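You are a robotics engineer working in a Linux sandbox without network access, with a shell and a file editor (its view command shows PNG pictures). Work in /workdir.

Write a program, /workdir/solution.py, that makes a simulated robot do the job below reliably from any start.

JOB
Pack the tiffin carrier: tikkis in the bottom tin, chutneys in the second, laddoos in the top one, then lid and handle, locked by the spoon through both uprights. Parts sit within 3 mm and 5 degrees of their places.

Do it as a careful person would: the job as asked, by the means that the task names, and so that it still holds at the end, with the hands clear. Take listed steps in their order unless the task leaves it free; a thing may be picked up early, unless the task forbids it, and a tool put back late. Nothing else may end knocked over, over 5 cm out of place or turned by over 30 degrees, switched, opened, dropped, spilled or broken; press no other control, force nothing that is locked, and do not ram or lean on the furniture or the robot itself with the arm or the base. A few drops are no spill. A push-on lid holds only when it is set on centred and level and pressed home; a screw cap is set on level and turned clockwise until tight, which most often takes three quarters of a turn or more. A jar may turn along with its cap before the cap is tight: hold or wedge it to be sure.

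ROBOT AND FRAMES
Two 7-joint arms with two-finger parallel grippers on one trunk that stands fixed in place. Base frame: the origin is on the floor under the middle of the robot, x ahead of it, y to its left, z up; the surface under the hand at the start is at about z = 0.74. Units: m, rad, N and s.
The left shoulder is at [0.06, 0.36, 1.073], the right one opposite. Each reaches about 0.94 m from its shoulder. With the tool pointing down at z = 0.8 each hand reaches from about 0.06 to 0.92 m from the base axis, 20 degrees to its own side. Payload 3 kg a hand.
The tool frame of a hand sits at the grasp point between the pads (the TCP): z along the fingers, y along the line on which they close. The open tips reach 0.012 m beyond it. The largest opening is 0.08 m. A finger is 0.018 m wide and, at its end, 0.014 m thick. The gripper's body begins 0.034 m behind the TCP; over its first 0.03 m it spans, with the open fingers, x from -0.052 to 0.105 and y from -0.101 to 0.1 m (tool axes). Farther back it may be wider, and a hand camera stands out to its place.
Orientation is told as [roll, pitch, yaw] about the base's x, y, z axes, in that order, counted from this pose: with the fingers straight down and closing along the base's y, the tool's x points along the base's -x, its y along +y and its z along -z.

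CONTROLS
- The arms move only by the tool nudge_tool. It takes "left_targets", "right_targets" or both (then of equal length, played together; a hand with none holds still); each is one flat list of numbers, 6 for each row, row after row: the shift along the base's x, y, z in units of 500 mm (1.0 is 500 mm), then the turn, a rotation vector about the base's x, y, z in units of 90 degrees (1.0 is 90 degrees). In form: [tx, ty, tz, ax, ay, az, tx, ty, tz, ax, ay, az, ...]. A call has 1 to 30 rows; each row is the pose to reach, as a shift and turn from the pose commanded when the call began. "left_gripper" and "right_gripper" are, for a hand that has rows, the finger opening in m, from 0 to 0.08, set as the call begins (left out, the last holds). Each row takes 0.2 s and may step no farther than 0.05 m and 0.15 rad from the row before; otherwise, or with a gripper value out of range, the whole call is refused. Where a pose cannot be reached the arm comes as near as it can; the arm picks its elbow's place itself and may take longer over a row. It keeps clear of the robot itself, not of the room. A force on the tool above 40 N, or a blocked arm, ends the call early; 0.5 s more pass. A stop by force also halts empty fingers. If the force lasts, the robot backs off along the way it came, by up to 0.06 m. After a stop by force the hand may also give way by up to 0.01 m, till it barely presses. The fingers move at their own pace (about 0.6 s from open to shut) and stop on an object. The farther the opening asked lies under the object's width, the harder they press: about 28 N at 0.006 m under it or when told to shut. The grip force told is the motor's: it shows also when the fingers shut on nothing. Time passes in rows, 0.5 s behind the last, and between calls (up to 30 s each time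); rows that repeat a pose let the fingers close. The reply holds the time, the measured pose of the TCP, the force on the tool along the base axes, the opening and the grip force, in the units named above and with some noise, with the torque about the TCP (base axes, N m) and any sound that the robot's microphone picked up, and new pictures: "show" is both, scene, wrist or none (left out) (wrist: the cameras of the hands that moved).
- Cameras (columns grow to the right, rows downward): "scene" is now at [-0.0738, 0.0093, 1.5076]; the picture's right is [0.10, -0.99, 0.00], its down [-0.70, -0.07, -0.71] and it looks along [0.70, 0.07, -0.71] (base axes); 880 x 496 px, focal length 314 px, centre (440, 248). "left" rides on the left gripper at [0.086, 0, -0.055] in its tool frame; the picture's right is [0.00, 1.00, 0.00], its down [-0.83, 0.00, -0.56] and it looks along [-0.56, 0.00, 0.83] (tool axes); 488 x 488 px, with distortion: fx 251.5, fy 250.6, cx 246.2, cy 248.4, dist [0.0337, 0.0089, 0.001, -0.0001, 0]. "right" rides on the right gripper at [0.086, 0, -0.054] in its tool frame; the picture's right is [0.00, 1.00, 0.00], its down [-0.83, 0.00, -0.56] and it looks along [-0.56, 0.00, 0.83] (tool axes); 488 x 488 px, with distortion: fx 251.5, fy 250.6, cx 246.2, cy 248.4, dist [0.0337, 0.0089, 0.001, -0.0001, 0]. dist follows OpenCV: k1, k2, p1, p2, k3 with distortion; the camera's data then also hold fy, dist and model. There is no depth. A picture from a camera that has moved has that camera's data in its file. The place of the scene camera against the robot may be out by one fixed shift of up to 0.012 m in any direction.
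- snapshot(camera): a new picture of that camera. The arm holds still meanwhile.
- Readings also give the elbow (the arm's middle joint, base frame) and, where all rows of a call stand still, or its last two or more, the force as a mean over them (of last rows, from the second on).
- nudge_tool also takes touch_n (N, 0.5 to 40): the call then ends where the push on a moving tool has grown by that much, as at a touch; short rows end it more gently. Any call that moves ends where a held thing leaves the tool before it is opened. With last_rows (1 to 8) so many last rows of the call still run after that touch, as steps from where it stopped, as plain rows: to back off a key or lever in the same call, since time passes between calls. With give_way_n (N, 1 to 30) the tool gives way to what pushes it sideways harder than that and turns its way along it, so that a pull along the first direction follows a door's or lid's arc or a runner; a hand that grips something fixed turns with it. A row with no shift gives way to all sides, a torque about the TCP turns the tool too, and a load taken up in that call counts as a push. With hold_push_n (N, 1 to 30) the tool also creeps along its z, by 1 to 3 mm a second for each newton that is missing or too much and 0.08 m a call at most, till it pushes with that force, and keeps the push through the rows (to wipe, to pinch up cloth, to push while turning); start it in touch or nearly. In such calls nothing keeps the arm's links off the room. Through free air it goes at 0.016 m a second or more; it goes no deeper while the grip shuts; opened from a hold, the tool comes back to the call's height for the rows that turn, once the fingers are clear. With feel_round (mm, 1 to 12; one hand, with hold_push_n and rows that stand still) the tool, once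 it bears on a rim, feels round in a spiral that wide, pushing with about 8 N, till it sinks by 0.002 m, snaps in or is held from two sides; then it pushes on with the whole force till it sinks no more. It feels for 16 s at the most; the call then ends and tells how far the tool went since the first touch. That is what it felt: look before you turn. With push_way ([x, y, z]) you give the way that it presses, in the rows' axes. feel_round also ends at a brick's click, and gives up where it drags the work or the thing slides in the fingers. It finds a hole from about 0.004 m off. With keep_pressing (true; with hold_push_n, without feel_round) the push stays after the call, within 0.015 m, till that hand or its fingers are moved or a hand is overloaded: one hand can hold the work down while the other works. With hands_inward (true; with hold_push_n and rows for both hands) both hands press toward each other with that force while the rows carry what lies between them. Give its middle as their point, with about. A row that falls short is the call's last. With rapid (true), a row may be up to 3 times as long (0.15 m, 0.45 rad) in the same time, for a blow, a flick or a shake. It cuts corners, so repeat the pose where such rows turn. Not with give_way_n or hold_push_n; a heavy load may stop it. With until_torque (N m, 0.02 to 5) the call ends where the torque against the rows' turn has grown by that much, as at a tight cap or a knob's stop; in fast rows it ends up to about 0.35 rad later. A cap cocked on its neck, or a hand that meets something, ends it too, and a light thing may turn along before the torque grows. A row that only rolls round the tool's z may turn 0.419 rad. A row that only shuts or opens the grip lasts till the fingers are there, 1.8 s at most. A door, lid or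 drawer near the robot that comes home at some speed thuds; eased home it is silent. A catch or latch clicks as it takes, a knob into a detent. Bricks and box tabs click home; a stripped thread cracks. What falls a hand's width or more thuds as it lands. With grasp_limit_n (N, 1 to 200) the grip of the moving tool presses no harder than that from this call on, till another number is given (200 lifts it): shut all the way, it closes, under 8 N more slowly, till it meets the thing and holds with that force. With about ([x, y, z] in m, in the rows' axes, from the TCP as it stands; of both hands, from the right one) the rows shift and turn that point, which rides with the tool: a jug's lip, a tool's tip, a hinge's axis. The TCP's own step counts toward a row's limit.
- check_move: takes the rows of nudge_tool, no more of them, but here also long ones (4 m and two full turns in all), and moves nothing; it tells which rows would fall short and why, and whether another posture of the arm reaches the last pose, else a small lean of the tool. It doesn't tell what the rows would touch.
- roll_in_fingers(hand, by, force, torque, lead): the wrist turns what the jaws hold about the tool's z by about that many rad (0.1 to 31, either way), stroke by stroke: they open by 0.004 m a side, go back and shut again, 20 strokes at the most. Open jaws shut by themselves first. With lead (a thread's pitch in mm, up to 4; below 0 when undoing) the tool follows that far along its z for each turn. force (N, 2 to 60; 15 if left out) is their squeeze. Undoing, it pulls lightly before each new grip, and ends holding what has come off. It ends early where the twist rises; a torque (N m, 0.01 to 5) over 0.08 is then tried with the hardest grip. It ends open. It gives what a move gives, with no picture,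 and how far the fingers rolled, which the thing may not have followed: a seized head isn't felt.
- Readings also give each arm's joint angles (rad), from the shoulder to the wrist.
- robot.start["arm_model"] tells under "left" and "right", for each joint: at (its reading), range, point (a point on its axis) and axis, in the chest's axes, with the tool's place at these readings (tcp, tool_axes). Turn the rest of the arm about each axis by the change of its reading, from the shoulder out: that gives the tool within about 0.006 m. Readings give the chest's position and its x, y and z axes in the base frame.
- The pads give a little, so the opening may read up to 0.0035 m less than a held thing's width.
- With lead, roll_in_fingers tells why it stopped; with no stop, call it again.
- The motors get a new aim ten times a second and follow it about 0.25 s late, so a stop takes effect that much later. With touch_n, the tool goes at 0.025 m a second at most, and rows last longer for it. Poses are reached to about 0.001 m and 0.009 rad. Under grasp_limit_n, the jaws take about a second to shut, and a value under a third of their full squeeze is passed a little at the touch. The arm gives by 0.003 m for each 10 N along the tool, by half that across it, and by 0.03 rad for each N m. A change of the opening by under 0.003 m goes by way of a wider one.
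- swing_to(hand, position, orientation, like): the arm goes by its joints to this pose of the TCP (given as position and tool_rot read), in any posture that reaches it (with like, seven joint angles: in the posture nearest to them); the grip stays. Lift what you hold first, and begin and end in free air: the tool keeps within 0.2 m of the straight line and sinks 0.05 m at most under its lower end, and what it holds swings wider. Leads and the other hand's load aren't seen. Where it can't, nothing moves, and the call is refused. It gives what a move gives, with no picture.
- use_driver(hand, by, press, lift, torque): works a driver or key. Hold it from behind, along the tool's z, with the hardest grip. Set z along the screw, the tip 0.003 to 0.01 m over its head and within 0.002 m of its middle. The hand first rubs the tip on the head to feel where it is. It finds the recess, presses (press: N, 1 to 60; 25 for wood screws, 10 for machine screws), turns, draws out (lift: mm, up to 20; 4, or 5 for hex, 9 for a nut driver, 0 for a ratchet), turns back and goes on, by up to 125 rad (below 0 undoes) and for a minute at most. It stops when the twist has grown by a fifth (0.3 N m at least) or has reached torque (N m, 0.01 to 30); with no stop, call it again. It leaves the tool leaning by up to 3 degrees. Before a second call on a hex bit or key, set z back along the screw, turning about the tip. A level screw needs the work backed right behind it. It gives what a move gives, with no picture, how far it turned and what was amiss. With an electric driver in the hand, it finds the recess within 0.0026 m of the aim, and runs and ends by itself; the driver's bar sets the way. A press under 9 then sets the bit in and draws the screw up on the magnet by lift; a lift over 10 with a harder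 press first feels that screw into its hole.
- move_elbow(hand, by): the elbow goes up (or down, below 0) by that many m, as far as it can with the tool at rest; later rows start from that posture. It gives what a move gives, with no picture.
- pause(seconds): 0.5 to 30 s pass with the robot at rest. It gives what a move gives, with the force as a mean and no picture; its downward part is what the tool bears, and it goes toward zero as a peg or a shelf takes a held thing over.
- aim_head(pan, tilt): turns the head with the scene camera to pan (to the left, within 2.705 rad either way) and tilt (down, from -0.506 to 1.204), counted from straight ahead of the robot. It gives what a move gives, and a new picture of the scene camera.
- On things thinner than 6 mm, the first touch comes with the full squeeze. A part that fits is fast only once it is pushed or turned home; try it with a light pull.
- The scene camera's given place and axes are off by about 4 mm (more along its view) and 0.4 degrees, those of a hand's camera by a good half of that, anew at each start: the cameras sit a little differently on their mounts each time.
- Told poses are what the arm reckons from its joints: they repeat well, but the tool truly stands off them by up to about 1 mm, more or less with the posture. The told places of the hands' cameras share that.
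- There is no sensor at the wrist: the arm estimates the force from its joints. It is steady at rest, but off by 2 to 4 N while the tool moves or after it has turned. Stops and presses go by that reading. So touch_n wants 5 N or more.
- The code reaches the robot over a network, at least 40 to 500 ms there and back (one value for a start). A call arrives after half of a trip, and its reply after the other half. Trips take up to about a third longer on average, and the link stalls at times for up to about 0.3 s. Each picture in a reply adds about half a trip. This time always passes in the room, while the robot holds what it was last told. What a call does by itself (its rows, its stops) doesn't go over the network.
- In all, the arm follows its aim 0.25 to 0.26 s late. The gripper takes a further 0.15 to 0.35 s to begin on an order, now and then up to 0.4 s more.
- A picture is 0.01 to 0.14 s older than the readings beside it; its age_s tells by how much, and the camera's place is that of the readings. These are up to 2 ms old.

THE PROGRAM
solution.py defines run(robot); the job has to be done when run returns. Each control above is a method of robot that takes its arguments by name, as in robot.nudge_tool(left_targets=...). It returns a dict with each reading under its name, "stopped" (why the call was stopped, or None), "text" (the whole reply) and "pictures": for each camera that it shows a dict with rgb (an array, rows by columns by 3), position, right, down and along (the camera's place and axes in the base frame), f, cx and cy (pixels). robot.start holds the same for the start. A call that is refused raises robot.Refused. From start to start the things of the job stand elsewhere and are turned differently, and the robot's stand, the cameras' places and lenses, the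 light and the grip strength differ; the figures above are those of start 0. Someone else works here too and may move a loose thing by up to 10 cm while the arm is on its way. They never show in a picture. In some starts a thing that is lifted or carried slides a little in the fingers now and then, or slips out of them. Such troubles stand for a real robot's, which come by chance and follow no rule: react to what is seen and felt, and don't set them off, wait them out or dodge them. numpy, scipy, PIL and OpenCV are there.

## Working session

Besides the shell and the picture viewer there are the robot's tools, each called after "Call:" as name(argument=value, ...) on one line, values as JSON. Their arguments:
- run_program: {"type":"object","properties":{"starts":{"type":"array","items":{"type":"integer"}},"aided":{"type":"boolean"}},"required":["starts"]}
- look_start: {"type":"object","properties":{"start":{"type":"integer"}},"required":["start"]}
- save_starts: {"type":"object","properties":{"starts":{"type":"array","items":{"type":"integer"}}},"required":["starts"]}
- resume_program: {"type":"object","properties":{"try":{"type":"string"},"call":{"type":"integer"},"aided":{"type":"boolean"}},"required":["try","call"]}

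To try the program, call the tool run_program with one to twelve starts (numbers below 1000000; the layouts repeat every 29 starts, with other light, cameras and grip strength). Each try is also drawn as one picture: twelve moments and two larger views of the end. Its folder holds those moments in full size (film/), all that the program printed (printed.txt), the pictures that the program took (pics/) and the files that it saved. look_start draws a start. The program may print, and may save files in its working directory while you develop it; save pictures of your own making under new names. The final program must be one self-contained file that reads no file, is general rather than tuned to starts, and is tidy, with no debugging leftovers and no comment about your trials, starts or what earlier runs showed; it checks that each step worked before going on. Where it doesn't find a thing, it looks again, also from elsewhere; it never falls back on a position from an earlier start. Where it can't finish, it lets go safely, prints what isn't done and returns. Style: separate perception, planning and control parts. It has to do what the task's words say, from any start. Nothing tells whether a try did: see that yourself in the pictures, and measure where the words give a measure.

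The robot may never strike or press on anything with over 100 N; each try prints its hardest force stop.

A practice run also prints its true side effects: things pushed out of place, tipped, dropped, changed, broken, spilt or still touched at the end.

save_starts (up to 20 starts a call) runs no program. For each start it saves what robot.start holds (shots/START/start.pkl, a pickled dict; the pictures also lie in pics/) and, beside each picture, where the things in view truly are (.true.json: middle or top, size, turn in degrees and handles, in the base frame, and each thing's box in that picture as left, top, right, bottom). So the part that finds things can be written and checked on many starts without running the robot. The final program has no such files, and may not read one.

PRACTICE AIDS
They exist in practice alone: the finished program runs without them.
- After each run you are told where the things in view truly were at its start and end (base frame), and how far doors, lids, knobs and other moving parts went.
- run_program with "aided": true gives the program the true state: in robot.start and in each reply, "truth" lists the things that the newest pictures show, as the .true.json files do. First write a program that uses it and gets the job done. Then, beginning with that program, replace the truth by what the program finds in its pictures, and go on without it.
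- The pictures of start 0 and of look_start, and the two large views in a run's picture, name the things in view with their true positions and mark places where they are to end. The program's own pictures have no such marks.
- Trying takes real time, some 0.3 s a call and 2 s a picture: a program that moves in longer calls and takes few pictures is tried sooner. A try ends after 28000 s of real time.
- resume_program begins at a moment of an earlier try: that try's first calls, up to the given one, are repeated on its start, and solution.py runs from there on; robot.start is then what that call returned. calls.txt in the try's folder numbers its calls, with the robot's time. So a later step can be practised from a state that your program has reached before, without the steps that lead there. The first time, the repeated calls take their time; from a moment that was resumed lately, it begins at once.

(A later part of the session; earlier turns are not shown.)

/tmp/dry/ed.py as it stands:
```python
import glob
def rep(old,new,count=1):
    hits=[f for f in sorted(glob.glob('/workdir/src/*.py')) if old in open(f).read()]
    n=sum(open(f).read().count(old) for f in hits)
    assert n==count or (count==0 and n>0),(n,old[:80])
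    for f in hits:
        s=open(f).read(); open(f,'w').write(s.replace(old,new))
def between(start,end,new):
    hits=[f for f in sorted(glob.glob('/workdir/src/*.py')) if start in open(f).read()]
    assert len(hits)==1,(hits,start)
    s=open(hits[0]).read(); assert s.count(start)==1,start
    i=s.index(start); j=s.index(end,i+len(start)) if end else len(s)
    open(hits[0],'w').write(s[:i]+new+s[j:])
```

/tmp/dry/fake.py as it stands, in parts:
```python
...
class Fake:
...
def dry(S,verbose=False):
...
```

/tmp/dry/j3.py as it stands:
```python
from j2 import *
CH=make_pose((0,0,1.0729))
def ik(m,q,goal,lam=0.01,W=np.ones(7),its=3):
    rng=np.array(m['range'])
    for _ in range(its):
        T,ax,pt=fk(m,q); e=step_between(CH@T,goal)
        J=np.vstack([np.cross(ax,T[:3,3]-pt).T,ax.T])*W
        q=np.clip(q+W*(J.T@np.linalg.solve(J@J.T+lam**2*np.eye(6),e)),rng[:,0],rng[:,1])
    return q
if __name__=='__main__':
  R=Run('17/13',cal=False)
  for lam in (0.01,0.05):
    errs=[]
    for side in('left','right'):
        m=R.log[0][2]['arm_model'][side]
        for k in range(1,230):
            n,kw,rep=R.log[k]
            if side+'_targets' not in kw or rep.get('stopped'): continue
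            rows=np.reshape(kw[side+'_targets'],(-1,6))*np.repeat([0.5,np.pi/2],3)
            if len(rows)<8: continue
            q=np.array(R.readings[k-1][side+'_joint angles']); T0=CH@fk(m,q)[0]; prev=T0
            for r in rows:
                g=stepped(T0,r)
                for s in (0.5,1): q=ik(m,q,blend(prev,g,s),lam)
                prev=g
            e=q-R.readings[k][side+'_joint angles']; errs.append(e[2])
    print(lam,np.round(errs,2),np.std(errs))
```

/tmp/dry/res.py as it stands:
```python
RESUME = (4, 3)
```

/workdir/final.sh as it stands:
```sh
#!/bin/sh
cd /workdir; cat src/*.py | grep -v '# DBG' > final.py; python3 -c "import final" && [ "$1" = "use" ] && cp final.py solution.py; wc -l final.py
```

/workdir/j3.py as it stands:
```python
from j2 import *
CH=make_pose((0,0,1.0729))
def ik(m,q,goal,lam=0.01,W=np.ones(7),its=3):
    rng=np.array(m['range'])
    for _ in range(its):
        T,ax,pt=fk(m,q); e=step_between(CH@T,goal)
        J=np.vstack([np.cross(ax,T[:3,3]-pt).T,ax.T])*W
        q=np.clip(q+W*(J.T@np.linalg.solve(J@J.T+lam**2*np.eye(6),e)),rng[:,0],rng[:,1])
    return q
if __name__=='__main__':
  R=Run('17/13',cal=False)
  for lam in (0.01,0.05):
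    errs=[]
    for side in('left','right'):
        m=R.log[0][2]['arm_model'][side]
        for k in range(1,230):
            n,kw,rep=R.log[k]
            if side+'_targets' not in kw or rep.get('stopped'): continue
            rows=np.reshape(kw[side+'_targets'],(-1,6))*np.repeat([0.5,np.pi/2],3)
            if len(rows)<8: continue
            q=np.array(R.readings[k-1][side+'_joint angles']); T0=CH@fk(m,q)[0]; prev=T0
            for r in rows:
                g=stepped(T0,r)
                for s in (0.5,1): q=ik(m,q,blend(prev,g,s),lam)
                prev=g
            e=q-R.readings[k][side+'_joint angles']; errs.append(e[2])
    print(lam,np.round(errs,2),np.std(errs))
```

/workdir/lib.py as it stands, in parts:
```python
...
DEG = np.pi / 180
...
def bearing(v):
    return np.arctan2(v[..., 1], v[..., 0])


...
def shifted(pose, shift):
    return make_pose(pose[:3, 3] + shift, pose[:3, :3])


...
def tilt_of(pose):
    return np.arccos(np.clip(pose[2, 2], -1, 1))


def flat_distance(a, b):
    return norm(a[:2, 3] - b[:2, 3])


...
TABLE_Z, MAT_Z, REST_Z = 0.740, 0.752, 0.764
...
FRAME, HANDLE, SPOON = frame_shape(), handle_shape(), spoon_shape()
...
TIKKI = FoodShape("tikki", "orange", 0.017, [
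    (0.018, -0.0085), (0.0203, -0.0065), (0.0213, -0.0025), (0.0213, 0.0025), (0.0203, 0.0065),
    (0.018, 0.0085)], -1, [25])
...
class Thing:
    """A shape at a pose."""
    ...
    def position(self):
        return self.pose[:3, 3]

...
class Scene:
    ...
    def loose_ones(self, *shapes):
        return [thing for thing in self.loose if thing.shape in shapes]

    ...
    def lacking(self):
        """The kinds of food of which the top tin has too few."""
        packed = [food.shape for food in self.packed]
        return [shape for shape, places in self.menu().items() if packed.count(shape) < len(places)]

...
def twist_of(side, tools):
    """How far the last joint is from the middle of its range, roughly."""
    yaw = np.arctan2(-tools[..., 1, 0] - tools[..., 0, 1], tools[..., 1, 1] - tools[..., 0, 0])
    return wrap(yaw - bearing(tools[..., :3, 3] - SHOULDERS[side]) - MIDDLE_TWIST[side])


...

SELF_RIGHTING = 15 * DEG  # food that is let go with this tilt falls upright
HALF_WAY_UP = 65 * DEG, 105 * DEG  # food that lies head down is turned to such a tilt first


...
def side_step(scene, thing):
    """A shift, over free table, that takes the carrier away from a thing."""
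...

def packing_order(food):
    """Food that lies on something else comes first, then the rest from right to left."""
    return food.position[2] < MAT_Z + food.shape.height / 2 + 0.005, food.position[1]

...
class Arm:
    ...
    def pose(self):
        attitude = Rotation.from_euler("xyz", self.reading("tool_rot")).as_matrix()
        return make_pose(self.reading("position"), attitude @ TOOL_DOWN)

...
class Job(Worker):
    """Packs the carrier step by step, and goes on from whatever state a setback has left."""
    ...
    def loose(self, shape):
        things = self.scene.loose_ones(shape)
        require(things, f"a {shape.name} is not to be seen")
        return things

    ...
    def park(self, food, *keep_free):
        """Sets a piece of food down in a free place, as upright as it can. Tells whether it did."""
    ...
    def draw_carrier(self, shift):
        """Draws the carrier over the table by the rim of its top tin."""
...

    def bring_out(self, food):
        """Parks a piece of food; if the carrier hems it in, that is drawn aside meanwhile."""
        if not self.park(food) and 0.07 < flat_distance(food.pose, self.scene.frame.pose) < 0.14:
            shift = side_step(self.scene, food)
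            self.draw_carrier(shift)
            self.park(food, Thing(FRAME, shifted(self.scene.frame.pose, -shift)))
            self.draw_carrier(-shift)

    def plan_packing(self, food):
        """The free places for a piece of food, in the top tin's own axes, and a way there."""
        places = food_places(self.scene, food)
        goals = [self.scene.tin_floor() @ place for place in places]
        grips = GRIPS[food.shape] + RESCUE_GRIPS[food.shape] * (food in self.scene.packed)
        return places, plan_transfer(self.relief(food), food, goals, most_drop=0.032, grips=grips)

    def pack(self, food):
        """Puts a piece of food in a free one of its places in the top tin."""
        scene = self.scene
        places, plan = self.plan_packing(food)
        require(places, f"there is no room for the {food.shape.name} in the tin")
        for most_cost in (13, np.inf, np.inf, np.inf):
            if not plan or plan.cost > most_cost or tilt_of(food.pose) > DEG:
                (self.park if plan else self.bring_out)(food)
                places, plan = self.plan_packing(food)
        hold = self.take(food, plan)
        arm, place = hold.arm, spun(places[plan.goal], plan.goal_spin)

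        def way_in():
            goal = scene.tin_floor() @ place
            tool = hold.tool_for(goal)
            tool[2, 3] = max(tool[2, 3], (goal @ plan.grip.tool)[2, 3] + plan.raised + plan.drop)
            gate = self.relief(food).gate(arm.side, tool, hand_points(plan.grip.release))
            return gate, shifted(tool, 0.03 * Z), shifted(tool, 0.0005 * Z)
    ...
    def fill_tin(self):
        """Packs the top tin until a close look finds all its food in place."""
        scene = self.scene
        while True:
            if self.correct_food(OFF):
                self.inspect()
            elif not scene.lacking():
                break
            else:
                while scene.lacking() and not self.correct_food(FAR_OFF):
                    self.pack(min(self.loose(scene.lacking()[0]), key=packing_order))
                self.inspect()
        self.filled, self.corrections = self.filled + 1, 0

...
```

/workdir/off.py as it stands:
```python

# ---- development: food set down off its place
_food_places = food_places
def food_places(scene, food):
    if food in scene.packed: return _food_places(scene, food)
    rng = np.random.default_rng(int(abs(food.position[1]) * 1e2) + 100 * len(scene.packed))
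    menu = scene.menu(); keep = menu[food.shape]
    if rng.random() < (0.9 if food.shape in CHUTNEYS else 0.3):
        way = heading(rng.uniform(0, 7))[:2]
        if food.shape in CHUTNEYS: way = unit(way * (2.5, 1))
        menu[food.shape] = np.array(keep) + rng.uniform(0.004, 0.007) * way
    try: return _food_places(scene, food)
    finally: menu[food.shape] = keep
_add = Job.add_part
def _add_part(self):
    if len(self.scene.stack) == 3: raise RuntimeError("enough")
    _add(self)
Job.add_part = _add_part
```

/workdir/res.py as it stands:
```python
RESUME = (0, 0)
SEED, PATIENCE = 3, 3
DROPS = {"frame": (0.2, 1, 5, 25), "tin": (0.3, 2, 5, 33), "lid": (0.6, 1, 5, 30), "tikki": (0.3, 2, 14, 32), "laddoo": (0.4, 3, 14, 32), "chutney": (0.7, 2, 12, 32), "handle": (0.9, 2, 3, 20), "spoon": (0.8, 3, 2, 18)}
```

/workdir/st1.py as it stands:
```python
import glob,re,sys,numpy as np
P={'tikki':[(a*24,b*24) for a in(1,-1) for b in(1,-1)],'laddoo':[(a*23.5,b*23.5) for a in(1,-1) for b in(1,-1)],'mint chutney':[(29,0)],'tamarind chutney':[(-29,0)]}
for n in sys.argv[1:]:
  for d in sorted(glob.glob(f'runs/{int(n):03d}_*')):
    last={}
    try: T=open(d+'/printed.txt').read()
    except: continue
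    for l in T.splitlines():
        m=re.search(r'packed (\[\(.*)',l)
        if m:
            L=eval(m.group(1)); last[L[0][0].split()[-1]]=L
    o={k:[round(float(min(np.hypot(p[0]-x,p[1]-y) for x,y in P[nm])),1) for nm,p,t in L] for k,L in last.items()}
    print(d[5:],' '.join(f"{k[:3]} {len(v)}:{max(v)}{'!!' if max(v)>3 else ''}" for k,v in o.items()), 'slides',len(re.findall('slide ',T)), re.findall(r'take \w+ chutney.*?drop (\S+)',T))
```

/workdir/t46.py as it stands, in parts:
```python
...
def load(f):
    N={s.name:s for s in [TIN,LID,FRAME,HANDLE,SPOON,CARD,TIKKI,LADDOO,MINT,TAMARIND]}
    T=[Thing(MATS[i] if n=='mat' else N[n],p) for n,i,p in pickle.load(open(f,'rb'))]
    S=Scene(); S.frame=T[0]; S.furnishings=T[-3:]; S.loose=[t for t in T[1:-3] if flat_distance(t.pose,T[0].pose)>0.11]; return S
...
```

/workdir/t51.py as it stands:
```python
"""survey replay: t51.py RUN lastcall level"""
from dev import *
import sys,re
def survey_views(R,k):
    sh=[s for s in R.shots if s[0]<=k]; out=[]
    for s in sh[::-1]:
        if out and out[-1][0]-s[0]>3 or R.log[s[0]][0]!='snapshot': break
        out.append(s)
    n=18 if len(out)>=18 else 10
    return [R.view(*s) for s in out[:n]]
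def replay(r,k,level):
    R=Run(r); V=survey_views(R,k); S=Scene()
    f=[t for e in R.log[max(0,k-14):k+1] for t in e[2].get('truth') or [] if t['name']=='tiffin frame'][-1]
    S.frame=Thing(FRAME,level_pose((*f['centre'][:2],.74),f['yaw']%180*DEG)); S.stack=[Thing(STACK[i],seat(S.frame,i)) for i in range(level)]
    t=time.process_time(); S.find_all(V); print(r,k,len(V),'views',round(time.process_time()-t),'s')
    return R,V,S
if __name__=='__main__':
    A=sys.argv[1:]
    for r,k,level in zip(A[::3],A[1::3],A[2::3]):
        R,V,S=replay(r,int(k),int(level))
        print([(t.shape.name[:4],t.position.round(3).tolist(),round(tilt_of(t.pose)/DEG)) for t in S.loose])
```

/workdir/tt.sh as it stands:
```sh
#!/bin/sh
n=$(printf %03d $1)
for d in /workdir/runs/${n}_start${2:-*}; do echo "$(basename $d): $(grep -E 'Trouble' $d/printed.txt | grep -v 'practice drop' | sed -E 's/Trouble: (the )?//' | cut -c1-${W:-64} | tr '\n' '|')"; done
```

```bash
cd /workdir && cat > e_ord.py <<'E'
from ed import *
between('def packing_order(food):',None,'''def lies_on_another(food):
    return food.position[2] > MAT_Z + food.shape.height / 2 + 0.005


def goes_straight_in(food, plan, most_cost=EASY):
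    """Whether a piece of food can be packed from where it lies, without being set down first."""
    return bool(plan) and plan.cost <= most_cost and tilt_of(food.pose) <= DEG
''')
rep('''HALF_WAY_UP = 65''','''EASY = 13  # a transfer that costs more is too tight to be the first choice
HALF_WAY_UP = 65''')
rep('''SELF_RIGHTING = 15 * DEG  # food that is let go with this tilt falls upright
EASY = 13  # a transfer that costs more is too tight to be the first choice
''','''EASY = 13  # a transfer that costs more is too tight to be the first choice
SELF_RIGHTING = 15 * DEG  # food that is let go with this tilt falls upright
''')
between('    def bring_out(self, food):','    def plan_packing','''    def bring_out(self, food, *keep_free):
        """Parks a piece of food; if the carrier hems it in, that is drawn aside meanwhile."""
        frame = self.scene.frame
        if not self.park(food, *keep_free) and 0.07 < flat_distance(food.pose, frame.pose) < 0.14:
            shift = side_step(self.scene, food)
            self.draw_carrier(shift)
            self.park(food, Thing(FRAME, shifted(frame.pose, -shift)))
            self.draw_carrier(-shift)

''')
rep('''    def pack(self, food):
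        """Puts a piece of food in a free one of its places in the top tin."""
        scene = self.scene
''','''    def next_food(self):
        """The piece to pack next: from right to left, but one that must be parked may wait."""
        pieces = sorted(self.loose(self.scene.lacking()[0]),
                        key=lambda food: (not lies_on_another(food), food.position[1]))
        for food in pieces:
            if lies_on_another(food) or goes_straight_in(food, self.plan_packing(food)[1]):
                return food
        return pieces[0]

    def pack(self, food):
        """Puts a piece of food in a free one of its places in the top tin."""
        scene, useless_places = self.scene, []
''')
rep('''        for most_cost in (13, np.inf, np.inf, np.inf):
            if not plan or plan.cost > most_cost or tilt_of(food.pose) > DEG:
                (self.park if plan else self.bring_out)(food)
                places, plan = self.plan_packing(food)
''','''        for most_cost in (EASY, np.inf, np.inf, np.inf):
            if goes_straight_in(food, plan, most_cost):
                break
            if plan:
                self.park(food)
            else:
                if tilt_of(food.pose) <= DEG:
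                    useless_places.append(Thing(food.shape, food.pose))
                self.bring_out(food, *useless_places)
            places, plan = self.plan_packing(food)
''')
rep('self.pack(min(self.loose(scene.lacking()[0]), key=packing_order))','self.pack(self.next_food())')
E
python3 e_ord.py; ./build.sh rec.py res.py off.py; cat fake.py; cat > t62.py <<'E'
from t51 import *
R,V,S=replay('38/8',101,1)
J=Job.__new__(Job); J.scene=S; J.shunned=[]
for f in S.loose_ones(TIKKI):
    t=time.process_time(); p=J.plan_packing(f)[1]; print(f.position,p and (p.cost,p.side),round(time.process_time()-t,1))
print(J.next_food().position)
E
python3 t62.py | tail -5
```

```text
"""dry run of the job on saved scenes with a perfect robot and perfect perception"""
import sys, lib, types, builtins
from t3 import *
from j3 import ik,fk,CH
class Fake:
    class Refused(Exception): pass
    def __init__(s):
        s.start=startd(1); s.r={k:v for k,v in s.start.items()}; s.T={c:tool_of(s.r,c) for c in('left','right')}; s.n=0; s.bad=[]; s.lim=np.full(7,9.); s.sw=0; s.ey=s.wy=0; s.swings=0
    def nudge_tool(s,**k):
        s.n+=1
        for c in s.T:
            if c+'_targets' in k:
                rows=np.reshape(k[c+'_targets'],(-1,6))*np.repeat([.5,np.pi/2],3); assert len(rows)<=30
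                P=[s.T[c]]+[stepped(s.T[c],r) for r in rows]
                for a,b in zip(P,P[1:]):
                    d=step_between(a,b); assert norm(d[:3])<=.05 and norm(d[3:])<=.15
                m=s.start['arm_model'][c]; q=np.array(s.r[c+'_joint angles']); worst=0
                for a,b in zip(P,P[1:]):
                    if abs(a-b).max()<1e-6: continue
                    q=ik(m,ik(m,q,blend(a,b,.5),its=1),b); F,ax,pt=fk(m,q); worst=max(worst,norm((CH@F)[:3,3]-b[:3,3]))
                    rng=np.array(m['range']); s.lim=np.minimum(s.lim,np.minimum(q-rng[:,0],rng[:,1]-q)); s.sw=max(s.sw,abs(np.arcsin(ax[3][2]))/DEG)
                    if c=='right': s.ey=min(s.ey,pt[3][1]); s.wy=min(s.wy,pt[4][1],b[1,3])
                if worst>0.002: s.bad.append((s.n,c,round(worst,3)))
                s.r[c+'_joint angles']=q
                s.T[c]=T=P[-1]; s.r[c+'_position']=T[:3,3]; s.r[c+'_tool_rot']=Rotation.from_matrix(T[:3,:3]@TOOL_DOWN).as_euler('xyz')
            if c+'_gripper' in k:
                w=k[c+'_gripper']; h=s.job.hold
                s.r[c+'_width']=h.plan.grip.width if w==0 and h else w; s.r[c+'_finger_force']=10
        return {**s.r,'stopped':None}
    def swing_to(s,hand,like,**k):
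        s.swings+=1; s.r[hand+'_joint angles']=ik(s.start['arm_model'][hand],np.array(like),s.T[hand],its=8); return {**s.r,'stopped':None}
    def pause(s,**k): return {**s.r,'stopped':None}
def dry(S,verbose=False):
    out=[]
    def pr(*a):
        if a[0]=='take': out.append(f"{a[1][:4]} {a[2][0]} c{a[4]} l{a[6]}"+(f" d{a[10]:.0f}" if a[10]>1 else ''))
        elif 'Trouble' in a[0] or a[0]=='slide' or verbose: out.append(' '.join(map(str,a)))
    lib.print=pr
    lib.Arm.look=lambda a,**k:types.SimpleNamespace(tool=a.pose,blockers=[])
    lib.follow=lambda *a:True; lib.fit_in_hand=lambda s,ih,*a:ih; lib.calibrate_mount=lambda v:np.ones(6); lib.Overlay=lambda *a:None
    lib.Scene.find_all=lambda s,v:True; lib.Scene.count_packed=lambda s,o:None
    lib.find_on_stack=lambda s,v:[s.arrived()]
    r=Fake(); job=r.job=Job(r); job.scene=S
    lib.find_food=lambda o,c,z,k,where:[t for t in S.loose if t.shape in c and where[cells_of(t.position)]]
    feel=lib.Arm.feel
    def f2(a,*p,**k):
        if a.opening==0 and len(S.stack)==5: S.arrived().pose=seat(S.frame,5)
        return feel(a,*p,**k)
    for a in job.rig.arms.values(): a.feel=types.MethodType(f2,a)
    lib.MOST_SETBACKS=2; t0=time.time(); job.work()
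    return f"{r.n} calls {time.time()-t0:.0f}s frame {S.frame.position[:2].round(3)} left {job.not_done()} short {r.bad} lim {r.lim.round(2)} sw {r.sw:.0f} elbow {r.ey:.2f} wrist {r.wy:.2f} wall {min(t.position[1] for t in S.furnishings)-0.545:.2f} swings {r.swings}\n   "+' | '.join(out)
if __name__=='__main__':
    for s in sys.argv[1:]: builtins.print(s,dry(load(f'scenes/{s}.pkl')),flush=True)
[0.5709 0.02   0.7605] (np.float64(9.183152081841635), 'left') 1.5
[0.5739 0.0945 0.7605] (np.float64(8.952718780036879), 'left') 2.2
[ 0.5463 -0.1021  0.7556] (np.float64(6.120127366261317), 'left') 2.9
[ 0.6003 -0.0568  0.7605] (np.float64(9.237177881125074), 'left') 1.4
[ 0.6003 -0.0568  0.7605]
```

```bash
cd /workdir && ls scenes | tr '\n' ' '; (OMP_NUM_THREADS=1 timeout 560 python3 fake.py $(ls scenes | sed 's/.pkl//' | awk 'NR%2') > f1.txt 2>&1 & OMP_NUM_THREADS=1 timeout 560 python3 fake.py $(ls scenes | sed 's/.pkl//' | awk 'NR%2==0') > f2.txt 2>&1; wait); cat f1.txt f2.txt | sed -E 's/ lim .*//; s/ l[0-9]+//g; s/(tin|lid|hand|spoo|fram) . c[0-9.]+( \| )?//g; s/ \| /|/g' | cut -c1-260
```

```text
0.pkl 1.pkl 10.pkl 11.pkl 12.pkl 13.pkl 14.pkl 15.pkl 16.pkl 17.pkl 18.pkl 19.pkl 2.pkl 20.pkl 21.pkl 22.pkl 23.pkl 24.pkl 25.pkl 26.pkl 27.pkl 28.pkl 3.pkl 4.pkl 5.pkl 6.pkl 7.pkl 8.pkl 9.pkl 0 267 calls 40s frame [0.61  0.044] left [] short []
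   tikk r c0.0|tikk r c8.0 d6|tikk r c8.9 d8|tikk r c9.7 d6|tikk l c10.4 d5|mint r c10.4 d24|tama r c4.9 d4|ladd r c2.7|ladd r c2.7|ladd r c3.8 d2|ladd r c12.5 d22|
10 289 calls 60s frame [0.636 0.192] left [] short []
   ladd r c0.2|tikk l c8.7 d6|tikk l c9.5 d8|tikk l c12.1 d5|tikk r c2.3|tikk l c12.2 d11|mint l c5.4 d4|tama l c9.0|tama l c8.1 d4|ladd r c3.3|ladd l c3.4|ladd l c4.4 d2|ladd l c5.7 d9|
12 260 calls 46s frame [0.686 0.027] left [] short []
   tama r c4.1|tikk r c10.7 d12|tikk r c11.6 d11|tikk r c6.8 d5|tikk l c12.6 d12|mint l c7.7 d4|tama r c4.7 d5|ladd r c2.4 d2|ladd r c2.4 d2|ladd r c4.4 d2|ladd l c4.9 d2|
14 260 calls 46s frame [0.648 0.122] left [] short []
   tikk r c12.1 d11|tikk l c12.2 d11|tikk r c12.4 d11|tikk l c12.4 d11|mint l c6.5 d4|tama l c13.0 d24|ladd r c2.7|ladd r c3.6|ladd l c4.4 d2|ladd l c4.6 d2|
16 264 calls 45s frame [0.632 0.08 ] left [] short []
   tikk r c11.5 d11|tikk r c11.7 d11|tikk r c11.9 d11|tikk l c12.4 d11|mint l c6.2 d4|tama r c3.6|tama r c4.6 d4|ladd r c2.7|ladd r c2.8|ladd r c4.0 d2|ladd l c4.4 d2|
18 308 calls 76s frame [0.608 0.114] left [] short []
   ladd r c3.1|tikk r c0.9|tikk r c8.0 d6|tikk r c2.0|tikk r c8.9 d8|tikk r c0.0|tikk r c10.0 d6|tikk l c4.9 d3|tikk l c10.0 d5|mint l c5.5 d4|tama r c6.2 d4|ladd r c2.6|ladd r c3.0|ladd r c4.1 d2|ladd l c4.3 d2|
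2 294 calls 57s frame [0.652 0.146] left [] short [(156, 'right', np.float64(0.337)), (157, 'right', np.float64(0.473))]
   tikk r c9.6 d6|tikk l c8.7 d6|tikk r c0.7|tikk l c10.0 d5|tikk r c5.4|tikk l c10.1 d5|mint l c7.3 d4|tama r c4.3|tama r c7.5 d4|ladd r c3.5|ladd r c4.5|ladd r c5.3 d2|ladd l c4.3 d2|
21 290 calls 64s frame [0.616 0.134] left [] short []
   tikk r c0.0|tama l c11.0|tikk r c8.1 d6|tikk r c8.5 d6|tikk r c9.8 d5|tikk r c1.0|tikk l c10.0 d5|mint l c6.8 d4|tama r c5.8 d4|ladd r c2.7|ladd r c3.1|ladd l c4.3 d2|ladd l c6.9 d9|
23 254 calls 53s frame [0.66 0.  ] left [] short []
   tikk r c11.5 d11|tikk r c6.8 d7|tikk r c11.6 d11|tikk l c12.6 d12|mint r c10.0 d23|tama r c9.7 d12|ladd r c2.7|ladd r c2.6|ladd r c3.8 d2|ladd r c5.0 d9|
25 286 calls 56s frame [0.608 0.116] left [] short []
   ladd r c7.3|tikk r c7.9 d6|tikk l c8.9 d6|tikk r c10.0 d6|tikk l c4.9 d2|tikk r c10.5 d8|mint l c5.9 d4|tama r c12.3 d18|ladd r c2.9|ladd r c2.9|ladd l c4.3 d2|ladd r c4.4 d2|
1 269 calls 52s frame [0.626 0.128] left [] short []
   tikk r c11.7 d11|tikk r c11.9 d11|tikk l c12.2 d11|tikk r c12.5 d17|mint l c5.7 d4|tama l c3.1|tama r c5.2 d4|ladd r c2.7|ladd r c3.2|ladd l c4.3 d2|ladd l c4.4 d2|
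11 267 calls 50s frame [0.592 0.094] left [] short []
   ladd l c2.8|tikk r c7.9 d6|tikk r c9.0 d8|tikk r c9.9 d6|tikk l c9.9 d5|mint l c5.9 d4|tama r c5.3 d4|ladd r c2.7|ladd r c2.9|ladd r c3.8 d2|ladd l c4.3 d2|
13 268 calls 55s frame [ 0.666 -0.   ] left [] short []
   tikk r c8.0 d6|tikk r c8.9 d8|tikk r c9.6 d6|tikk r c1.4|tikk l c9.9 d5|mint l c7.6 d4|tama r c6.4 d12|ladd r c2.6|ladd r c2.6|ladd r c3.7 d2|ladd l c4.6 d2|
15 280 calls 57s frame [0.636 0.192] left [] short []
   tikk r c2.3|tikk l c12.3 d11|tikk l c9.6 d8|tikk l c12.4 d11|tikk r c0.1|tikk l c12.3 d11|mint l c6.1 d4|tama l c10.0 d4|ladd r c3.3|ladd l c3.4|ladd l c4.5 d2|ladd l c5.9 d9|
17 284 calls 59s frame [0.636 0.186] left [] short []
   tikk l c8.6 d6|tikk l c9.5 d8|tikk l c10.1 d5|tikk r c2.1|tikk l c12.3 d11|mint l c5.4 d4|tama l c3.4|tama l c8.2 d4|ladd r c3.3|ladd l c4.0|ladd l c4.4 d2|ladd l c6.4 d9|
19 258 calls 48s frame [0.619 0.182] left [] short []
   tikk l c7.9 d3|tikk l c12.3 d11|tikk l c12.4 d11|tikk r c0.1|tikk l c10.3 d6|mint l c6.5 d5|tama l c8.2 d6|ladd r c2.8|ladd r c3.3|ladd l c4.4 d2|ladd l c4.3 d2|
20 257 calls 44s frame [0.634 0.08 ] left [] short []
   tikk r c11.6 d11|tikk r c11.7 d11|tikk r c11.9 d11|tikk r c8.7 d14|mint l c6.3 d4|tama r c5.1 d4|ladd r c2.7|ladd r c2.7|ladd r c4.0 d2|ladd l c4.3 d2|
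22 267 calls 46s frame [0.63  0.084] left [] short []
   tikk r c0.1|tikk r c6.5 d4|tikk r c11.7 d11|tikk r c11.7 d12|tikk l c10.0 d5|mint l c6.2 d4|tama r c6.1 d4|ladd r c2.7|ladd r c2.8|ladd r c4.0 d2|ladd l c4.5 d2|
24 268 calls 50s frame [0.616 0.064] left [] short [(248, 'left', np.float64(0.002))]
   tikk r c0.1|tikk r c10.4 d3|tikk r c11.6 d11|tikk r c11.7 d12|tikk r c11.4 d5|mint l c7.0 d12|tama r c7.4 d4|ladd r c2.6|ladd r c2.8|ladd r c3.8 d2|ladd r c8.8 d7|
26 264 calls 55s frame [0.616 0.084] left [] short []
   tikk r c0.2|tikk r c11.5 d11|tikk r c7.2 d7|tikk r c10.2 d6|tikk l c12.5 d12|mint l c5.9 d4|tama r c12.9 d19|ladd r c2.6|ladd r c2.9|ladd r c3.8 d2|ladd l c4.3 d2|
```

```bash
cd /workdir && grep -E '^2 ' f1.txt; cat > t63.py <<'E'
import fake
from fake import *
n0=Fake.nudge_tool
def n(s,**k):
    r=n0(s,**k)
    if 150<=s.n<=160: builtins.print(s.n,s.r['right_position'].round(3),np.round(s.r['right_tool_rot'],2),np.round(s.r['right_joint angles'],2),round(float(twist_of('right',s.T['right'])/DEG)))
    if s.n>160: raise SystemExit
    return r
Fake.nudge_tool=n
dry(load('scenes/2.pkl'))
E
(OMP_NUM_THREADS=1 timeout 560 python3 fake.py 27 28 3 4 5 6 7 8 9 > f3.txt 2>&1 & OMP_NUM_THREADS=1 python3 t63.py; wait); cat f3.txt | sed -E 's/ lim .*//; s/ l[0-9]+//g; s/(tin|lid|hand|spoo|fram) . c[0-9.]+( \| )?//g; s/ \| /|/g' | cut -c1-260
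```

```text
2 294 calls 57s frame [0.652 0.146] left [] short [(156, 'right', np.float64(0.337)), (157, 'right', np.float64(0.473))] lim [1.42 0.   1.75 0.   1.47 0.1  0.49] sw 29 elbow -0.39 wrist -0.48 wall -0.71 swings 10
150 [ 0.646 -0.107  0.816] [0.   0.31 0.42] [ 0.36  0.78  0.05  1.54 -0.04  1.14  0.02] -44
151 [0.652 0.119 0.957] [0.   0.31 1.62] [ 0.71  1.2   0.14  0.44 -0.36  1.72 -0.86] 9
152 [0.652 0.119 0.881] [0.   0.31 1.62] [ 0.68  1.17  0.16  0.68 -0.38  1.51 -0.8 ] 9
153 [0.652 0.119 0.827] [-0.    0.31  1.62] [ 0.68  1.25  0.15  0.67 -0.39  1.44 -0.79] 9
154 [0.652 0.119 0.827] [-0.    0.31  1.62] [ 0.68  1.25  0.15  0.67 -0.39  1.44 -0.79] 9
155 [0.652 0.119 0.957] [0.   0.31 1.62] [ 0.72  1.18  0.1   0.46 -0.33  1.7  -0.87] 9
156 [0.601 0.095 1.033] [ 0.   -0.56  0.79] [ 1.05  1.73  0.07  0.1  -0.26  3.02 -0.41] -40
157 [0.682 0.129 1.012] [ 0.   -0.06 -0.52] [ 0.87  1.01 -0.47  0.72  0.34  1.45  1.1 ] -113
158 [0.586 0.177 1.033] [ 0.   -0.56 -0.44] [ 1.43  0.75 -0.74  1.37 -0.07  1.01  1.34] -116
159 [ 0.647 -0.483  1.013] [ 0.  0. -0.] [ 0.66  0.34 -0.93  1.94  0.32  1.02 -0.42] -33
160 [ 0.647 -0.483  1.013] [ 0.  0. -0.] [ 0.03  0.22 -0.24  1.95  0.06  0.98 -0.25] -33
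27 275 calls 71s frame [0.638 0.036] left [] short []
   tikk r c0.1|ladd r c0.0|tikk r c9.2 d7|tikk r c11.1 d8|tikk r c12.0 d12|tikk l c10.0 d5|mint l c8.8 d12|tama r c6.0 d4|ladd r c2.7|ladd r c2.6|ladd r c3.8 d2|ladd r c5.0 d9|
28 253 calls 63s frame [0.604 0.128] left ['spoon'] short []
   tikk r c11.5 d11|tikk r c11.6 d11|tikk l c12.2 d11|tikk l c12.3 d11|mint r c5.1 d5|tama r c3.7|tama l c5.4 d5|ladd r c1.6|ladd r c3.1|ladd l c3.7|ladd l c4.0|Trouble: no hand can bring the spoon to its place|Trouble: no hand can bring the spoon to its place
3 269 calls 73s frame [0.624 0.112] left [] short []
   tikk r c7.6 d3|tikk r c11.6 d11|tikk r c11.9 d12|tikk l c12.4 d11|mint l c6.0 d4|tama r c3.9|tama r c4.8 d4|ladd r c3.0|ladd r c2.9|ladd l c4.4 d2|ladd l c4.3 d2|
4 257 calls 62s frame [0.606 0.094] left [] short []
   tikk r c11.6 d11|tikk r c11.7 d11|tikk r c12.1 d11|tikk l c12.4 d11|mint l c5.8 d4|tama r c7.7 d4|ladd r c2.7|ladd r c2.9|ladd r c3.8 d2|ladd l c4.3 d2|
5 265 calls 56s frame [0.596 0.082] left [] short []
   tikk r c8.0 d6|tikk r c8.3 d6|tikk r c9.1 d5|tikk r c4.1|tikk l c10.0 d5|mint l c6.7 d4|tama r c6.1 d4|ladd r c2.7|ladd r c2.8|ladd r c3.8 d2|ladd l c4.3 d2|
6 254 calls 53s frame [0.636 0.036] left [] short []
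   tikk r c5.3 d5|tikk r c11.7 d11|tikk r c11.7 d12|tikk r c9.3 d14|mint l c6.9 d4|tama r c5.4 d4|ladd r c2.7|ladd r c2.7|ladd r c3.8 d2|ladd r c5.1 d9|
7 279 calls 68s frame [0.634 0.088] left [] short []
   tikk r c11.5 d11|tikk l c10.1 d5|tikk r c11.9 d11|tikk r c2.0|tikk l c10.0 d5|mint l c7.0 d12|tama l c3.9|tama r c4.6 d4|ladd r c2.7|ladd r c2.8|ladd r c4.2 d2|ladd l c4.4 d2|
8 282 calls 80s frame [0.64  0.204] left [] short []
   tikk l c7.8 d5|tikk l c12.3 d11|tikk l c10.2 d13|tikk r c0.1|tikk r c0.0|tikk l c10.3 d6|mint l c5.5 d4|tama l c9.8 d4|ladd r c3.5|ladd l c3.4|ladd l c4.3 d2|ladd l c5.8 d9|
```

```bash
cd /workdir; cat > t63.py <<'E'
from fake import *
S=load('scenes/28.pkl')
for t in [S.frame]+S.loose_ones(SPOON,HANDLE)+S.furnishings: builtins.print(t.shape.name,t.position,round(bearing(t.pose[:3,0])/DEG),round(tilt_of(t.pose)/DEG))
E
python3 t63.py; grep -m1 scene runs/029_start28/printed.txt | grep -oE "\('(frame|spoon|handle)[^)]*\)"; grep -E 'take (frame|spoon)' runs/029_start28/printed.txt runs/033_start57/printed.txt
```

```text
frame [0.604 0.128 0.74 ] -104 0
handle [ 0.767  -0.207   0.7637] -89 0
spoon [ 0.8417 -0.1813  0.7634] 91 0
mat [0.762 0.391 0.74 ] -1 0
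mat [ 0.7293 -0.1631  0.74  ] 1 0
card [0.9928 0.1308 0.74  ] 7 0
('frame', [0.604, 0.128, 0.74], 0)
('handle', [0.767, -0.207, 0.764], 0)
('spoon', [0.842, -0.181, 0.761], 0)
runs/033_start57/printed.txt:[808] take spoon right cost 1.6 lean 8 raised 0.0 drop 0.0
runs/033_start57/printed.txt:[843] take spoon right cost 3.7 lean 24 raised 5.7 drop 0.0
runs/033_start57/printed.txt:[860] take spoon right cost 0.3 lean 0 raised 0.0 drop 0.0
runs/033_start57/printed.txt:[898] take spoon right cost 2.8 lean 0 raised 5.9 drop 0.0
runs/033_start57/printed.txt:[937] take spoon right cost 2.1 lean 0 raised 5.0 drop 0.0
runs/033_start57/printed.txt:[953] take spoon right cost 0.6 lean 15 raised 0.0 drop 0.0
```

```bash
cd /workdir && ./final.sh && grep -n '.\{101,\}' final.py; python3 unused.py; ./build.sh rec.py res.py
```

```text
2525 final.py
def run
name far_edges 631
default distinct lever
default __init__ wall
```

Call:
run_program(starts=[118,124,144,126,131,134])

```text
start 118: the program ran to its end; ended at 925 s after 469 calls; force stops 0; side effects: none; picture: runs/039_start118/film.png
truly, at the start (base frame, m): tiffin frame middle [0.801, 0.116, 0.824], turned -7.0 degrees; tiffin tin middle [0.678, 0.321, 0.776], turned -92.0 degrees; tiffin tin middle [0.662, 0.578, 0.774], turned -20.0 degrees; tiffin tin middle [0.861, 0.309, 0.776], turned -141.0 degrees; shallow tiffin lid middle [0.88, 0.506, 0.761], turned -69.0 degrees; fried tikki middle [0.662, 0.016, 0.757], turned 101.0 degrees; laddoo middle [0.709, -0.066, 0.768], turned -14.0 degrees; fried tikki middle [0.653, -0.13, 0.76], turned 165.0 degrees; laddoo middle [0.718, -0.121, 0.768], turned -92.0 degrees; fried tikki middle [0.643, -0.195, 0.76], turned 8.0 degrees; laddoo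 middle [0.716, -0.197, 0.768], turned -92.0 degrees; fried tikki middle [0.585, -0.292, 0.754], turned -124.0 degrees; laddoo middle [0.706, -0.252, 0.768], turned -9.0 degrees; mint chutney middle [0.8, -0.034, 0.768], turned -92.0 degrees; tamarind chutney middle [0.881, -0.036, 0.768], turned -92.0 degrees; carrying handle middle [0.797, -0.207, 0.787], turned -92.0 degrees
truly, at the end (base frame, m): tiffin frame middle [0.651, 0.147, 0.824], turned 90.0 degrees; tiffin tin middle [0.651, 0.147, 0.809], turned -103.0 degrees; tiffin tin middle [0.652, 0.147, 0.767], turned -113.0 degrees; tiffin tin middle [0.652, 0.147, 0.851], turned -137.0 degrees; shallow tiffin lid middle [0.651, 0.147, 0.878], turned -58.0 degrees; carrying handle middle [0.652, 0.147, 0.91], turned -90.0 degrees; locking spoon middle [0.652, 0.123, 0.889], turned -90.0 degrees; food board middle [0.764, -0.161, 0.752], turned -92.0 degrees
0.5   0.8  -2.8  -2. ] 0.61 551
[459] seated? spoon [-14.   -1.1  -0.5] 0.2
[468] follow handle [ 0.1  0.1 -0.1  0.8  0.6  0.7] 0.65 865
[468] follow frame [-1.1  0.1  0.1 -0.6  0.1 -3.1] 0.45 347
[468] on stack spoon [ 0.2 -0.  -0.5  0.8  3.4  6.1] 0.65 590
[469] The carrier is packed and locked.

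start 124: the program ran to its end; ended at 1506 s after 592 calls; force stops 0; side effects: none; picture: runs/039_start124/film.png
truly, at the start (base frame, m): tiffin frame middle [0.622, 0.227, 0.824], turned 12.0 degrees; tiffin tin middle [0.614, 0.418, 0.776], turned -91.0 degrees; tiffin tin middle [0.589, 0.602, 0.776], turned 12.0 degrees; tiffin tin middle [0.779, 0.415, 0.776], turned -91.0 degrees; shallow tiffin lid middle [0.789, 0.601, 0.761], turned 41.0 degrees; fried tikki middle [0.573, 0.094, 0.76], turned -17.0 degrees; laddoo middle [0.637, 0.05, 0.768], turned -28.0 degrees; fried tikki middle [0.57, 0.019, 0.76], turned -90.0 degrees; laddoo middle [0.658, -0.028, 0.768], turned 115.0 degrees; fried tikki middle [0.545, -0.103, 0.755], turned -15.0 degrees; laddoo middle [0.668, -0.098, 0.768], turned -90.0 degrees; fried tikki middle [0.59, -0.194, 0.76], turned 56.0 degrees; laddoo middle [0.668, -0.174, 0.768], turned -90.0 degrees; mint chutney middle [0.763, 0.069, 0.768], turned -176.0 degrees; tamarind chutney middle [0.859, 0.1, 0.768], turned 3.0 degrees; carrying handle middle [0.75, -0.105, 0.787], turned -90.0 degrees
truly, at the end (base frame, m): tiffin frame middle [0.638, 0.204, 0.824], turned 90.0 degrees; tiffin tin middle [0.639, 0.205, 0.809], turned -154.0 degrees; tiffin tin middle [0.639, 0.205, 0.851], turned -67.0 degrees; tiffin tin middle [0.639, 0.205, 0.767], turned -169.0 degrees; shallow tiffin lid middle [0.638, 0.204, 0.878], turned 17.0 degrees; carrying handle middle [0.639, 0.205, 0.91], turned -90.0 degrees; locking spoon middle [0.638, 0.181, 0.889], turned -89.0 degrees; food board middle [0.715, -0.06, 0.752], turned -90.0 degrees
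0.   -2.2   0.3  18.1] 0.62 616
[582] seated? spoon [-13.8  -0.2   0. ] 0.1
[591] follow handle [-0.1 -0.  -0.1 -1.4  1.6 -1.9] 0.66 863
[591] follow frame [-1.4 -0.8  0.1 -1.   0.1  7.6] 0.48 345
[591] on stack spoon [ 0.4 -1.  -3.1 -0.2 29.   9.3] 0.67 505
[592] The carrier is packed and locked.

start 144: the program ran to its end; ended at 831 s after 413 calls; force stops 0; side effects: none; picture: runs/039_start144/film.png
truly, at the start (base frame, m): tiffin frame middle [0.604, 0.128, 0.824], turned -104.0 degrees; tiffin tin middle [0.638, 0.318, 0.776], turned -91.0 degrees; tiffin tin middle [0.643, 0.553, 0.776], turned 84.0 degrees; tiffin tin middle [0.803, 0.314, 0.776], turned -91.0 degrees; shallow tiffin lid middle [0.85, 0.486, 0.761], turned -106.0 degrees; fried tikki middle [0.614, -0.021, 0.76], turned -59.0 degrees; laddoo middle [0.693, -0.008, 0.768], turned -12.0 degrees; fried tikki middle [0.584, -0.136, 0.76], turned -59.0 degrees; laddoo middle [0.683, -0.125, 0.768], turned -89.0 degrees; fried tikki middle [0.612, -0.203, 0.76], turned 11.0 degrees; laddoo middle [0.685, -0.201, 0.768], turned -89.0 degrees; fried tikki middle [0.594, -0.283, 0.76], turned 165.0 degrees; laddoo middle [0.686, -0.277, 0.768], turned -89.0 degrees; mint chutney middle [0.776, -0.01, 0.768], turned 1.0 degrees; tamarind chutney middle [0.873, -0.039, 0.768], turned -172.0 degrees; carrying handle middle [0.767, -0.207, 0.787], turned -89.0 degrees
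truly, at the end (base frame, m): tiffin frame middle [0.604, 0.128, 0.824], turned -104.0 degrees; tiffin tin middle [0.605, 0.129, 0.851], turned -133.0 degrees; tiffin tin middle [0.605, 0.129, 0.767], turned -21.0 degrees; tiffin tin middle [0.605, 0.129, 0.809], turned -166.0 degrees; shallow tiffin lid middle [0.604, 0.129, 0.878], turned -94.0 degrees; carrying handle middle [0.605, 0.129, 0.91], turned -104.0 degrees; locking spoon middle [0.599, 0.106, 0.889], turned -104.0 degrees; food board middle [0.731, -0.163, 0.752], turned -89.0 degrees
0.4   1.  -21.6  14. ] 0.65 558
[403] seated? spoon [-13.1   1.1   0.4] 1.2
[412] follow handle [ 0.2  0.1  0.  -1.7 -3.1 -0.9] 0.63 900
[412] follow frame [-0.9 -0.2 -0.1 -0.7  0.1 -1.2] 0.45 319
[412] on stack spoon [ 1.  -1.5 -0.6  0.2 -3.5 -3.7] 0.55 578
[413] The carrier is packed and locked.

start 126: the program ran to its end; ended at 983 s after 480 calls; force stops 0; side effects: none; picture: runs/039_start126/film.png
truly, at the start (base frame, m): tiffin frame middle [0.734, 0.211, 0.824], turned -85.0 degrees; tiffin tin middle [0.595, 0.387, 0.776], turned 95.0 degrees; tiffin tin middle [0.568, 0.588, 0.776], turned -140.0 degrees; tiffin tin middle [0.795, 0.4, 0.776], turned -87.0 degrees; shallow tiffin lid middle [0.794, 0.59, 0.761], turned -122.0 degrees; fried tikki middle [0.537, 0.132, 0.748], turned -75.0 degrees; laddoo middle [0.618, 0.151, 0.756], turned 172.0 degrees; fried tikki middle [0.595, -0.022, 0.76], turned -40.0 degrees; laddoo middle [0.668, -0.022, 0.768], turned -90.0 degrees; fried tikki middle [0.595, -0.098, 0.76], turned 10.0 degrees; laddoo middle [0.668, -0.098, 0.768], turned -90.0 degrees; fried tikki middle [0.549, -0.199, 0.757], turned -15.0 degrees; laddoo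 middle [0.668, -0.174, 0.768], turned -90.0 degrees; mint chutney middle [0.766, 0.051, 0.768], turned 3.0 degrees; tamarind chutney middle [0.884, 0.07, 0.764], turned 163.0 degrees; carrying handle middle [0.75, -0.105, 0.787], turned -90.0 degrees
truly, at the end (base frame, m): tiffin frame middle [0.631, 0.203, 0.824], turned -92.0 degrees; tiffin tin middle [0.631, 0.203, 0.851], turned 49.0 degrees; tiffin tin middle [0.632, 0.201, 0.767], turned 122.0 degrees; tiffin tin middle [0.632, 0.202, 0.809], turned -163.0 degrees; shallow tiffin lid middle [0.631, 0.203, 0.878], turned -147.0 degrees; carrying handle middle [0.631, 0.204, 0.91], turned -92.0 degrees; locking spoon middle [0.631, 0.18, 0.889], turned -91.0 degrees; food board middle [0.715, -0.06, 0.752], turned -90.0 degrees
1.4  -1.6 -20.1  33.2] 0.69 611
[470] seated? spoon [-14.4   0.3   1.4] 1.2
[479] follow handle [ 0.2  0.4 -0.4  1.1  0.2 -0.2] 0.65 867
[479] follow frame [-1.2 -0.7  0.  -0.9  0.1  3.8] 0.46 337
[479] on stack spoon [ 0.7 -0.2 -0.5  1.2  3.3 18.8] 0.71 622
[480] The carrier is packed and locked.

start 131: the program ran to its end; ended at 836 s after 415 calls; force stops 0; side effects: none; picture: runs/039_start131/film.png
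truly, at the start (base frame, m): tiffin frame middle [0.735, 0.22, 0.824], turned -90.0 degrees; tiffin tin middle [0.634, 0.394, 0.776], turned -86.0 degrees; tiffin tin middle [0.624, 0.611, 0.776], turned -162.0 degrees; tiffin tin middle [0.799, 0.406, 0.776], turned -86.0 degrees; shallow tiffin lid middle [0.818, 0.591, 0.761], turned 143.0 degrees; fried tikki middle [0.65, 0.116, 0.756], turned -84.0 degrees; laddoo middle [0.668, 0.054, 0.768], turned -90.0 degrees; fried tikki middle [0.606, 0.012, 0.76], turned -69.0 degrees; laddoo middle [0.668, -0.022, 0.768], turned -90.0 degrees; fried tikki middle [0.595, -0.098, 0.76], turned 10.0 degrees; laddoo middle [0.668, -0.098, 0.768], turned -90.0 degrees; fried tikki middle [0.6, -0.206, 0.76], turned -52.0 degrees; laddoo middle [0.668, -0.174, 0.768], turned -90.0 degrees; mint chutney middle [0.754, 0.102, 0.768], turned -159.0 degrees; tamarind chutney middle [0.867, 0.135, 0.756], turned -69.0 degrees; carrying handle middle [0.75, -0.105, 0.787], turned -90.0 degrees
truly, at the end (base frame, m): tiffin frame middle [0.637, 0.192, 0.824], turned -91.0 degrees; tiffin tin middle [0.637, 0.192, 0.851], turned -126.0 degrees; tiffin tin middle [0.638, 0.191, 0.767], turned 102.0 degrees; tiffin tin middle [0.638, 0.192, 0.809], turned -159.0 degrees; shallow tiffin lid middle [0.636, 0.192, 0.878], turned 149.0 degrees; carrying handle middle [0.637, 0.192, 0.91], turned -91.0 degrees; locking spoon middle [0.636, 0.169, 0.889], turned -90.0 degrees; food board middle [0.715, -0.06, 0.752], turned -90.0 degrees
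 0.2   0.  -12.7  19.1] 0.7 648
[405] seated? spoon [-14.2   0.4   0.2] 0.7
[414] follow handle [ 0.1 -0.1  0.  -2.4 -1.8 -1.5] 0.67 851
[414] follow frame [-1.3  0.3 -0.2 -1.   0.1 -0.7] 0.45 344
[414] on stack spoon [ 0.7 -0.7 -3.1  0.7 25.7 11.2] 0.71 519
[415] The carrier is packed and locked.

start 134: the program ran to its end; ended at 1034 s after 496 calls; force stops 0; side effects: none; picture: runs/039_start134/film.png
truly, at the start (base frame, m): tiffin frame middle [0.817, 0.118, 0.824], turned -74.0 degrees; tiffin tin middle [0.625, 0.31, 0.776], turned -90.0 degrees; tiffin tin middle [0.625, 0.475, 0.776], turned -90.0 degrees; tiffin tin middle [0.79, 0.311, 0.776], turned -90.0 degrees; shallow tiffin lid middle [0.791, 0.571, 0.758], turned -10.0 degrees; fried tikki middle [0.576, 0.013, 0.757], turned -117.0 degrees; laddoo middle [0.638, 0.082, 0.758], turned -133.0 degrees; fried tikki middle [0.558, -0.088, 0.76], turned 36.0 degrees; laddoo middle [0.668, -0.122, 0.768], turned -90.0 degrees; fried tikki middle [0.55, -0.19, 0.757], turned -6.0 degrees; laddoo middle [0.641, -0.187, 0.768], turned 169.0 degrees; fried tikki middle [0.546, -0.263, 0.756], turned 157.0 degrees; laddoo middle [0.668, -0.274, 0.768], turned -90.0 degrees; mint chutney middle [0.747, -0.032, 0.768], turned -90.0 degrees; tamarind chutney middle [0.829, -0.032, 0.768], turned -90.0 degrees; carrying handle middle [0.75, -0.205, 0.787], turned -90.0 degrees
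truly, at the end (base frame, m): tiffin frame middle [0.607, 0.113, 0.824], turned -90.0 degrees; tiffin tin middle [0.609, 0.114, 0.809], turned -162.0 degrees; tiffin tin middle [0.609, 0.113, 0.851], turned -168.0 degrees; tiffin tin middle [0.608, 0.114, 0.767], turned -159.0 degrees; shallow tiffin lid middle [0.608, 0.113, 0.878], turned -35.0 degrees; carrying handle middle [0.608, 0.113, 0.91], turned -90.0 degrees; locking spoon middle [0.607, 0.09, 0.889], turned -90.0 degrees; food board middle [0.715, -0.16, 0.752], turned -90.0 degrees; tin board middle [0.707, 0.393, 0.746], turned -90.0 degrees
0.5   0.2   1.6] 0.68 454
[486] seated? spoon [-11.3  -0.8  -1.1] 0.0
[495] follow handle [-0.1 -0.1  0.3 -1.1 -2.3  0.9] 0.61 916
[495] follow frame [-0.3 -0.1 -0.4  1.  -0.2 13.1] 0.49 334
[495] on stack spoon [  1.1  -0.7  -3.2   2.6  26.3 -14.4] 0.68 434
[496] The carrier is packed and locked.
```

```bash
cd /workdir; W=90 ./tt.sh 39; python3 st1.py 39
```

```text
039_start118: [298] right arm fell 0.213 m short|
039_start124: [46] tin is not in the fingers|[257] left arm was stopped in row 16 (left hand): the held thing left the tool; the comman|[350] right arm was stopped in row 5 (right hand): the held thing left the tool; the comma|[509] spoon is not where it was|
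039_start126: [233] carrier has moved|
039_start131: 
039_start134: [215] tin is not in the fingers|
039_start144: [118] tin is not where it was|
039_start118 tik 4:1.2 chu 2:0.8 lad 4:1.3 slides 0 ['5.9', '0.0', '4.7']
039_start124 tik 4:1.3 chu 2:1.3 lad 4:1.2 slides 0 ['5.9', '4.7', '0.0', '4.7']
039_start126 tik 4:1.3 chu 2:0.8 lad 4:1.0 slides 1 ['5.9', '0.0', '4.7', '5.9']
039_start131 tik 4:2.5 chu 2:1.4 lad 4:1.3 slides 1 ['4.7', '5.9', '0.0']
039_start134 tik 4:2.2 chu 2:1.7 lad 4:1.5 slides 0 ['4.5', '4.7']
039_start144 tik 4:1.2 chu 2:0.8 lad 4:0.9 slides 0 ['5.9', '0.0', '4.7']
```

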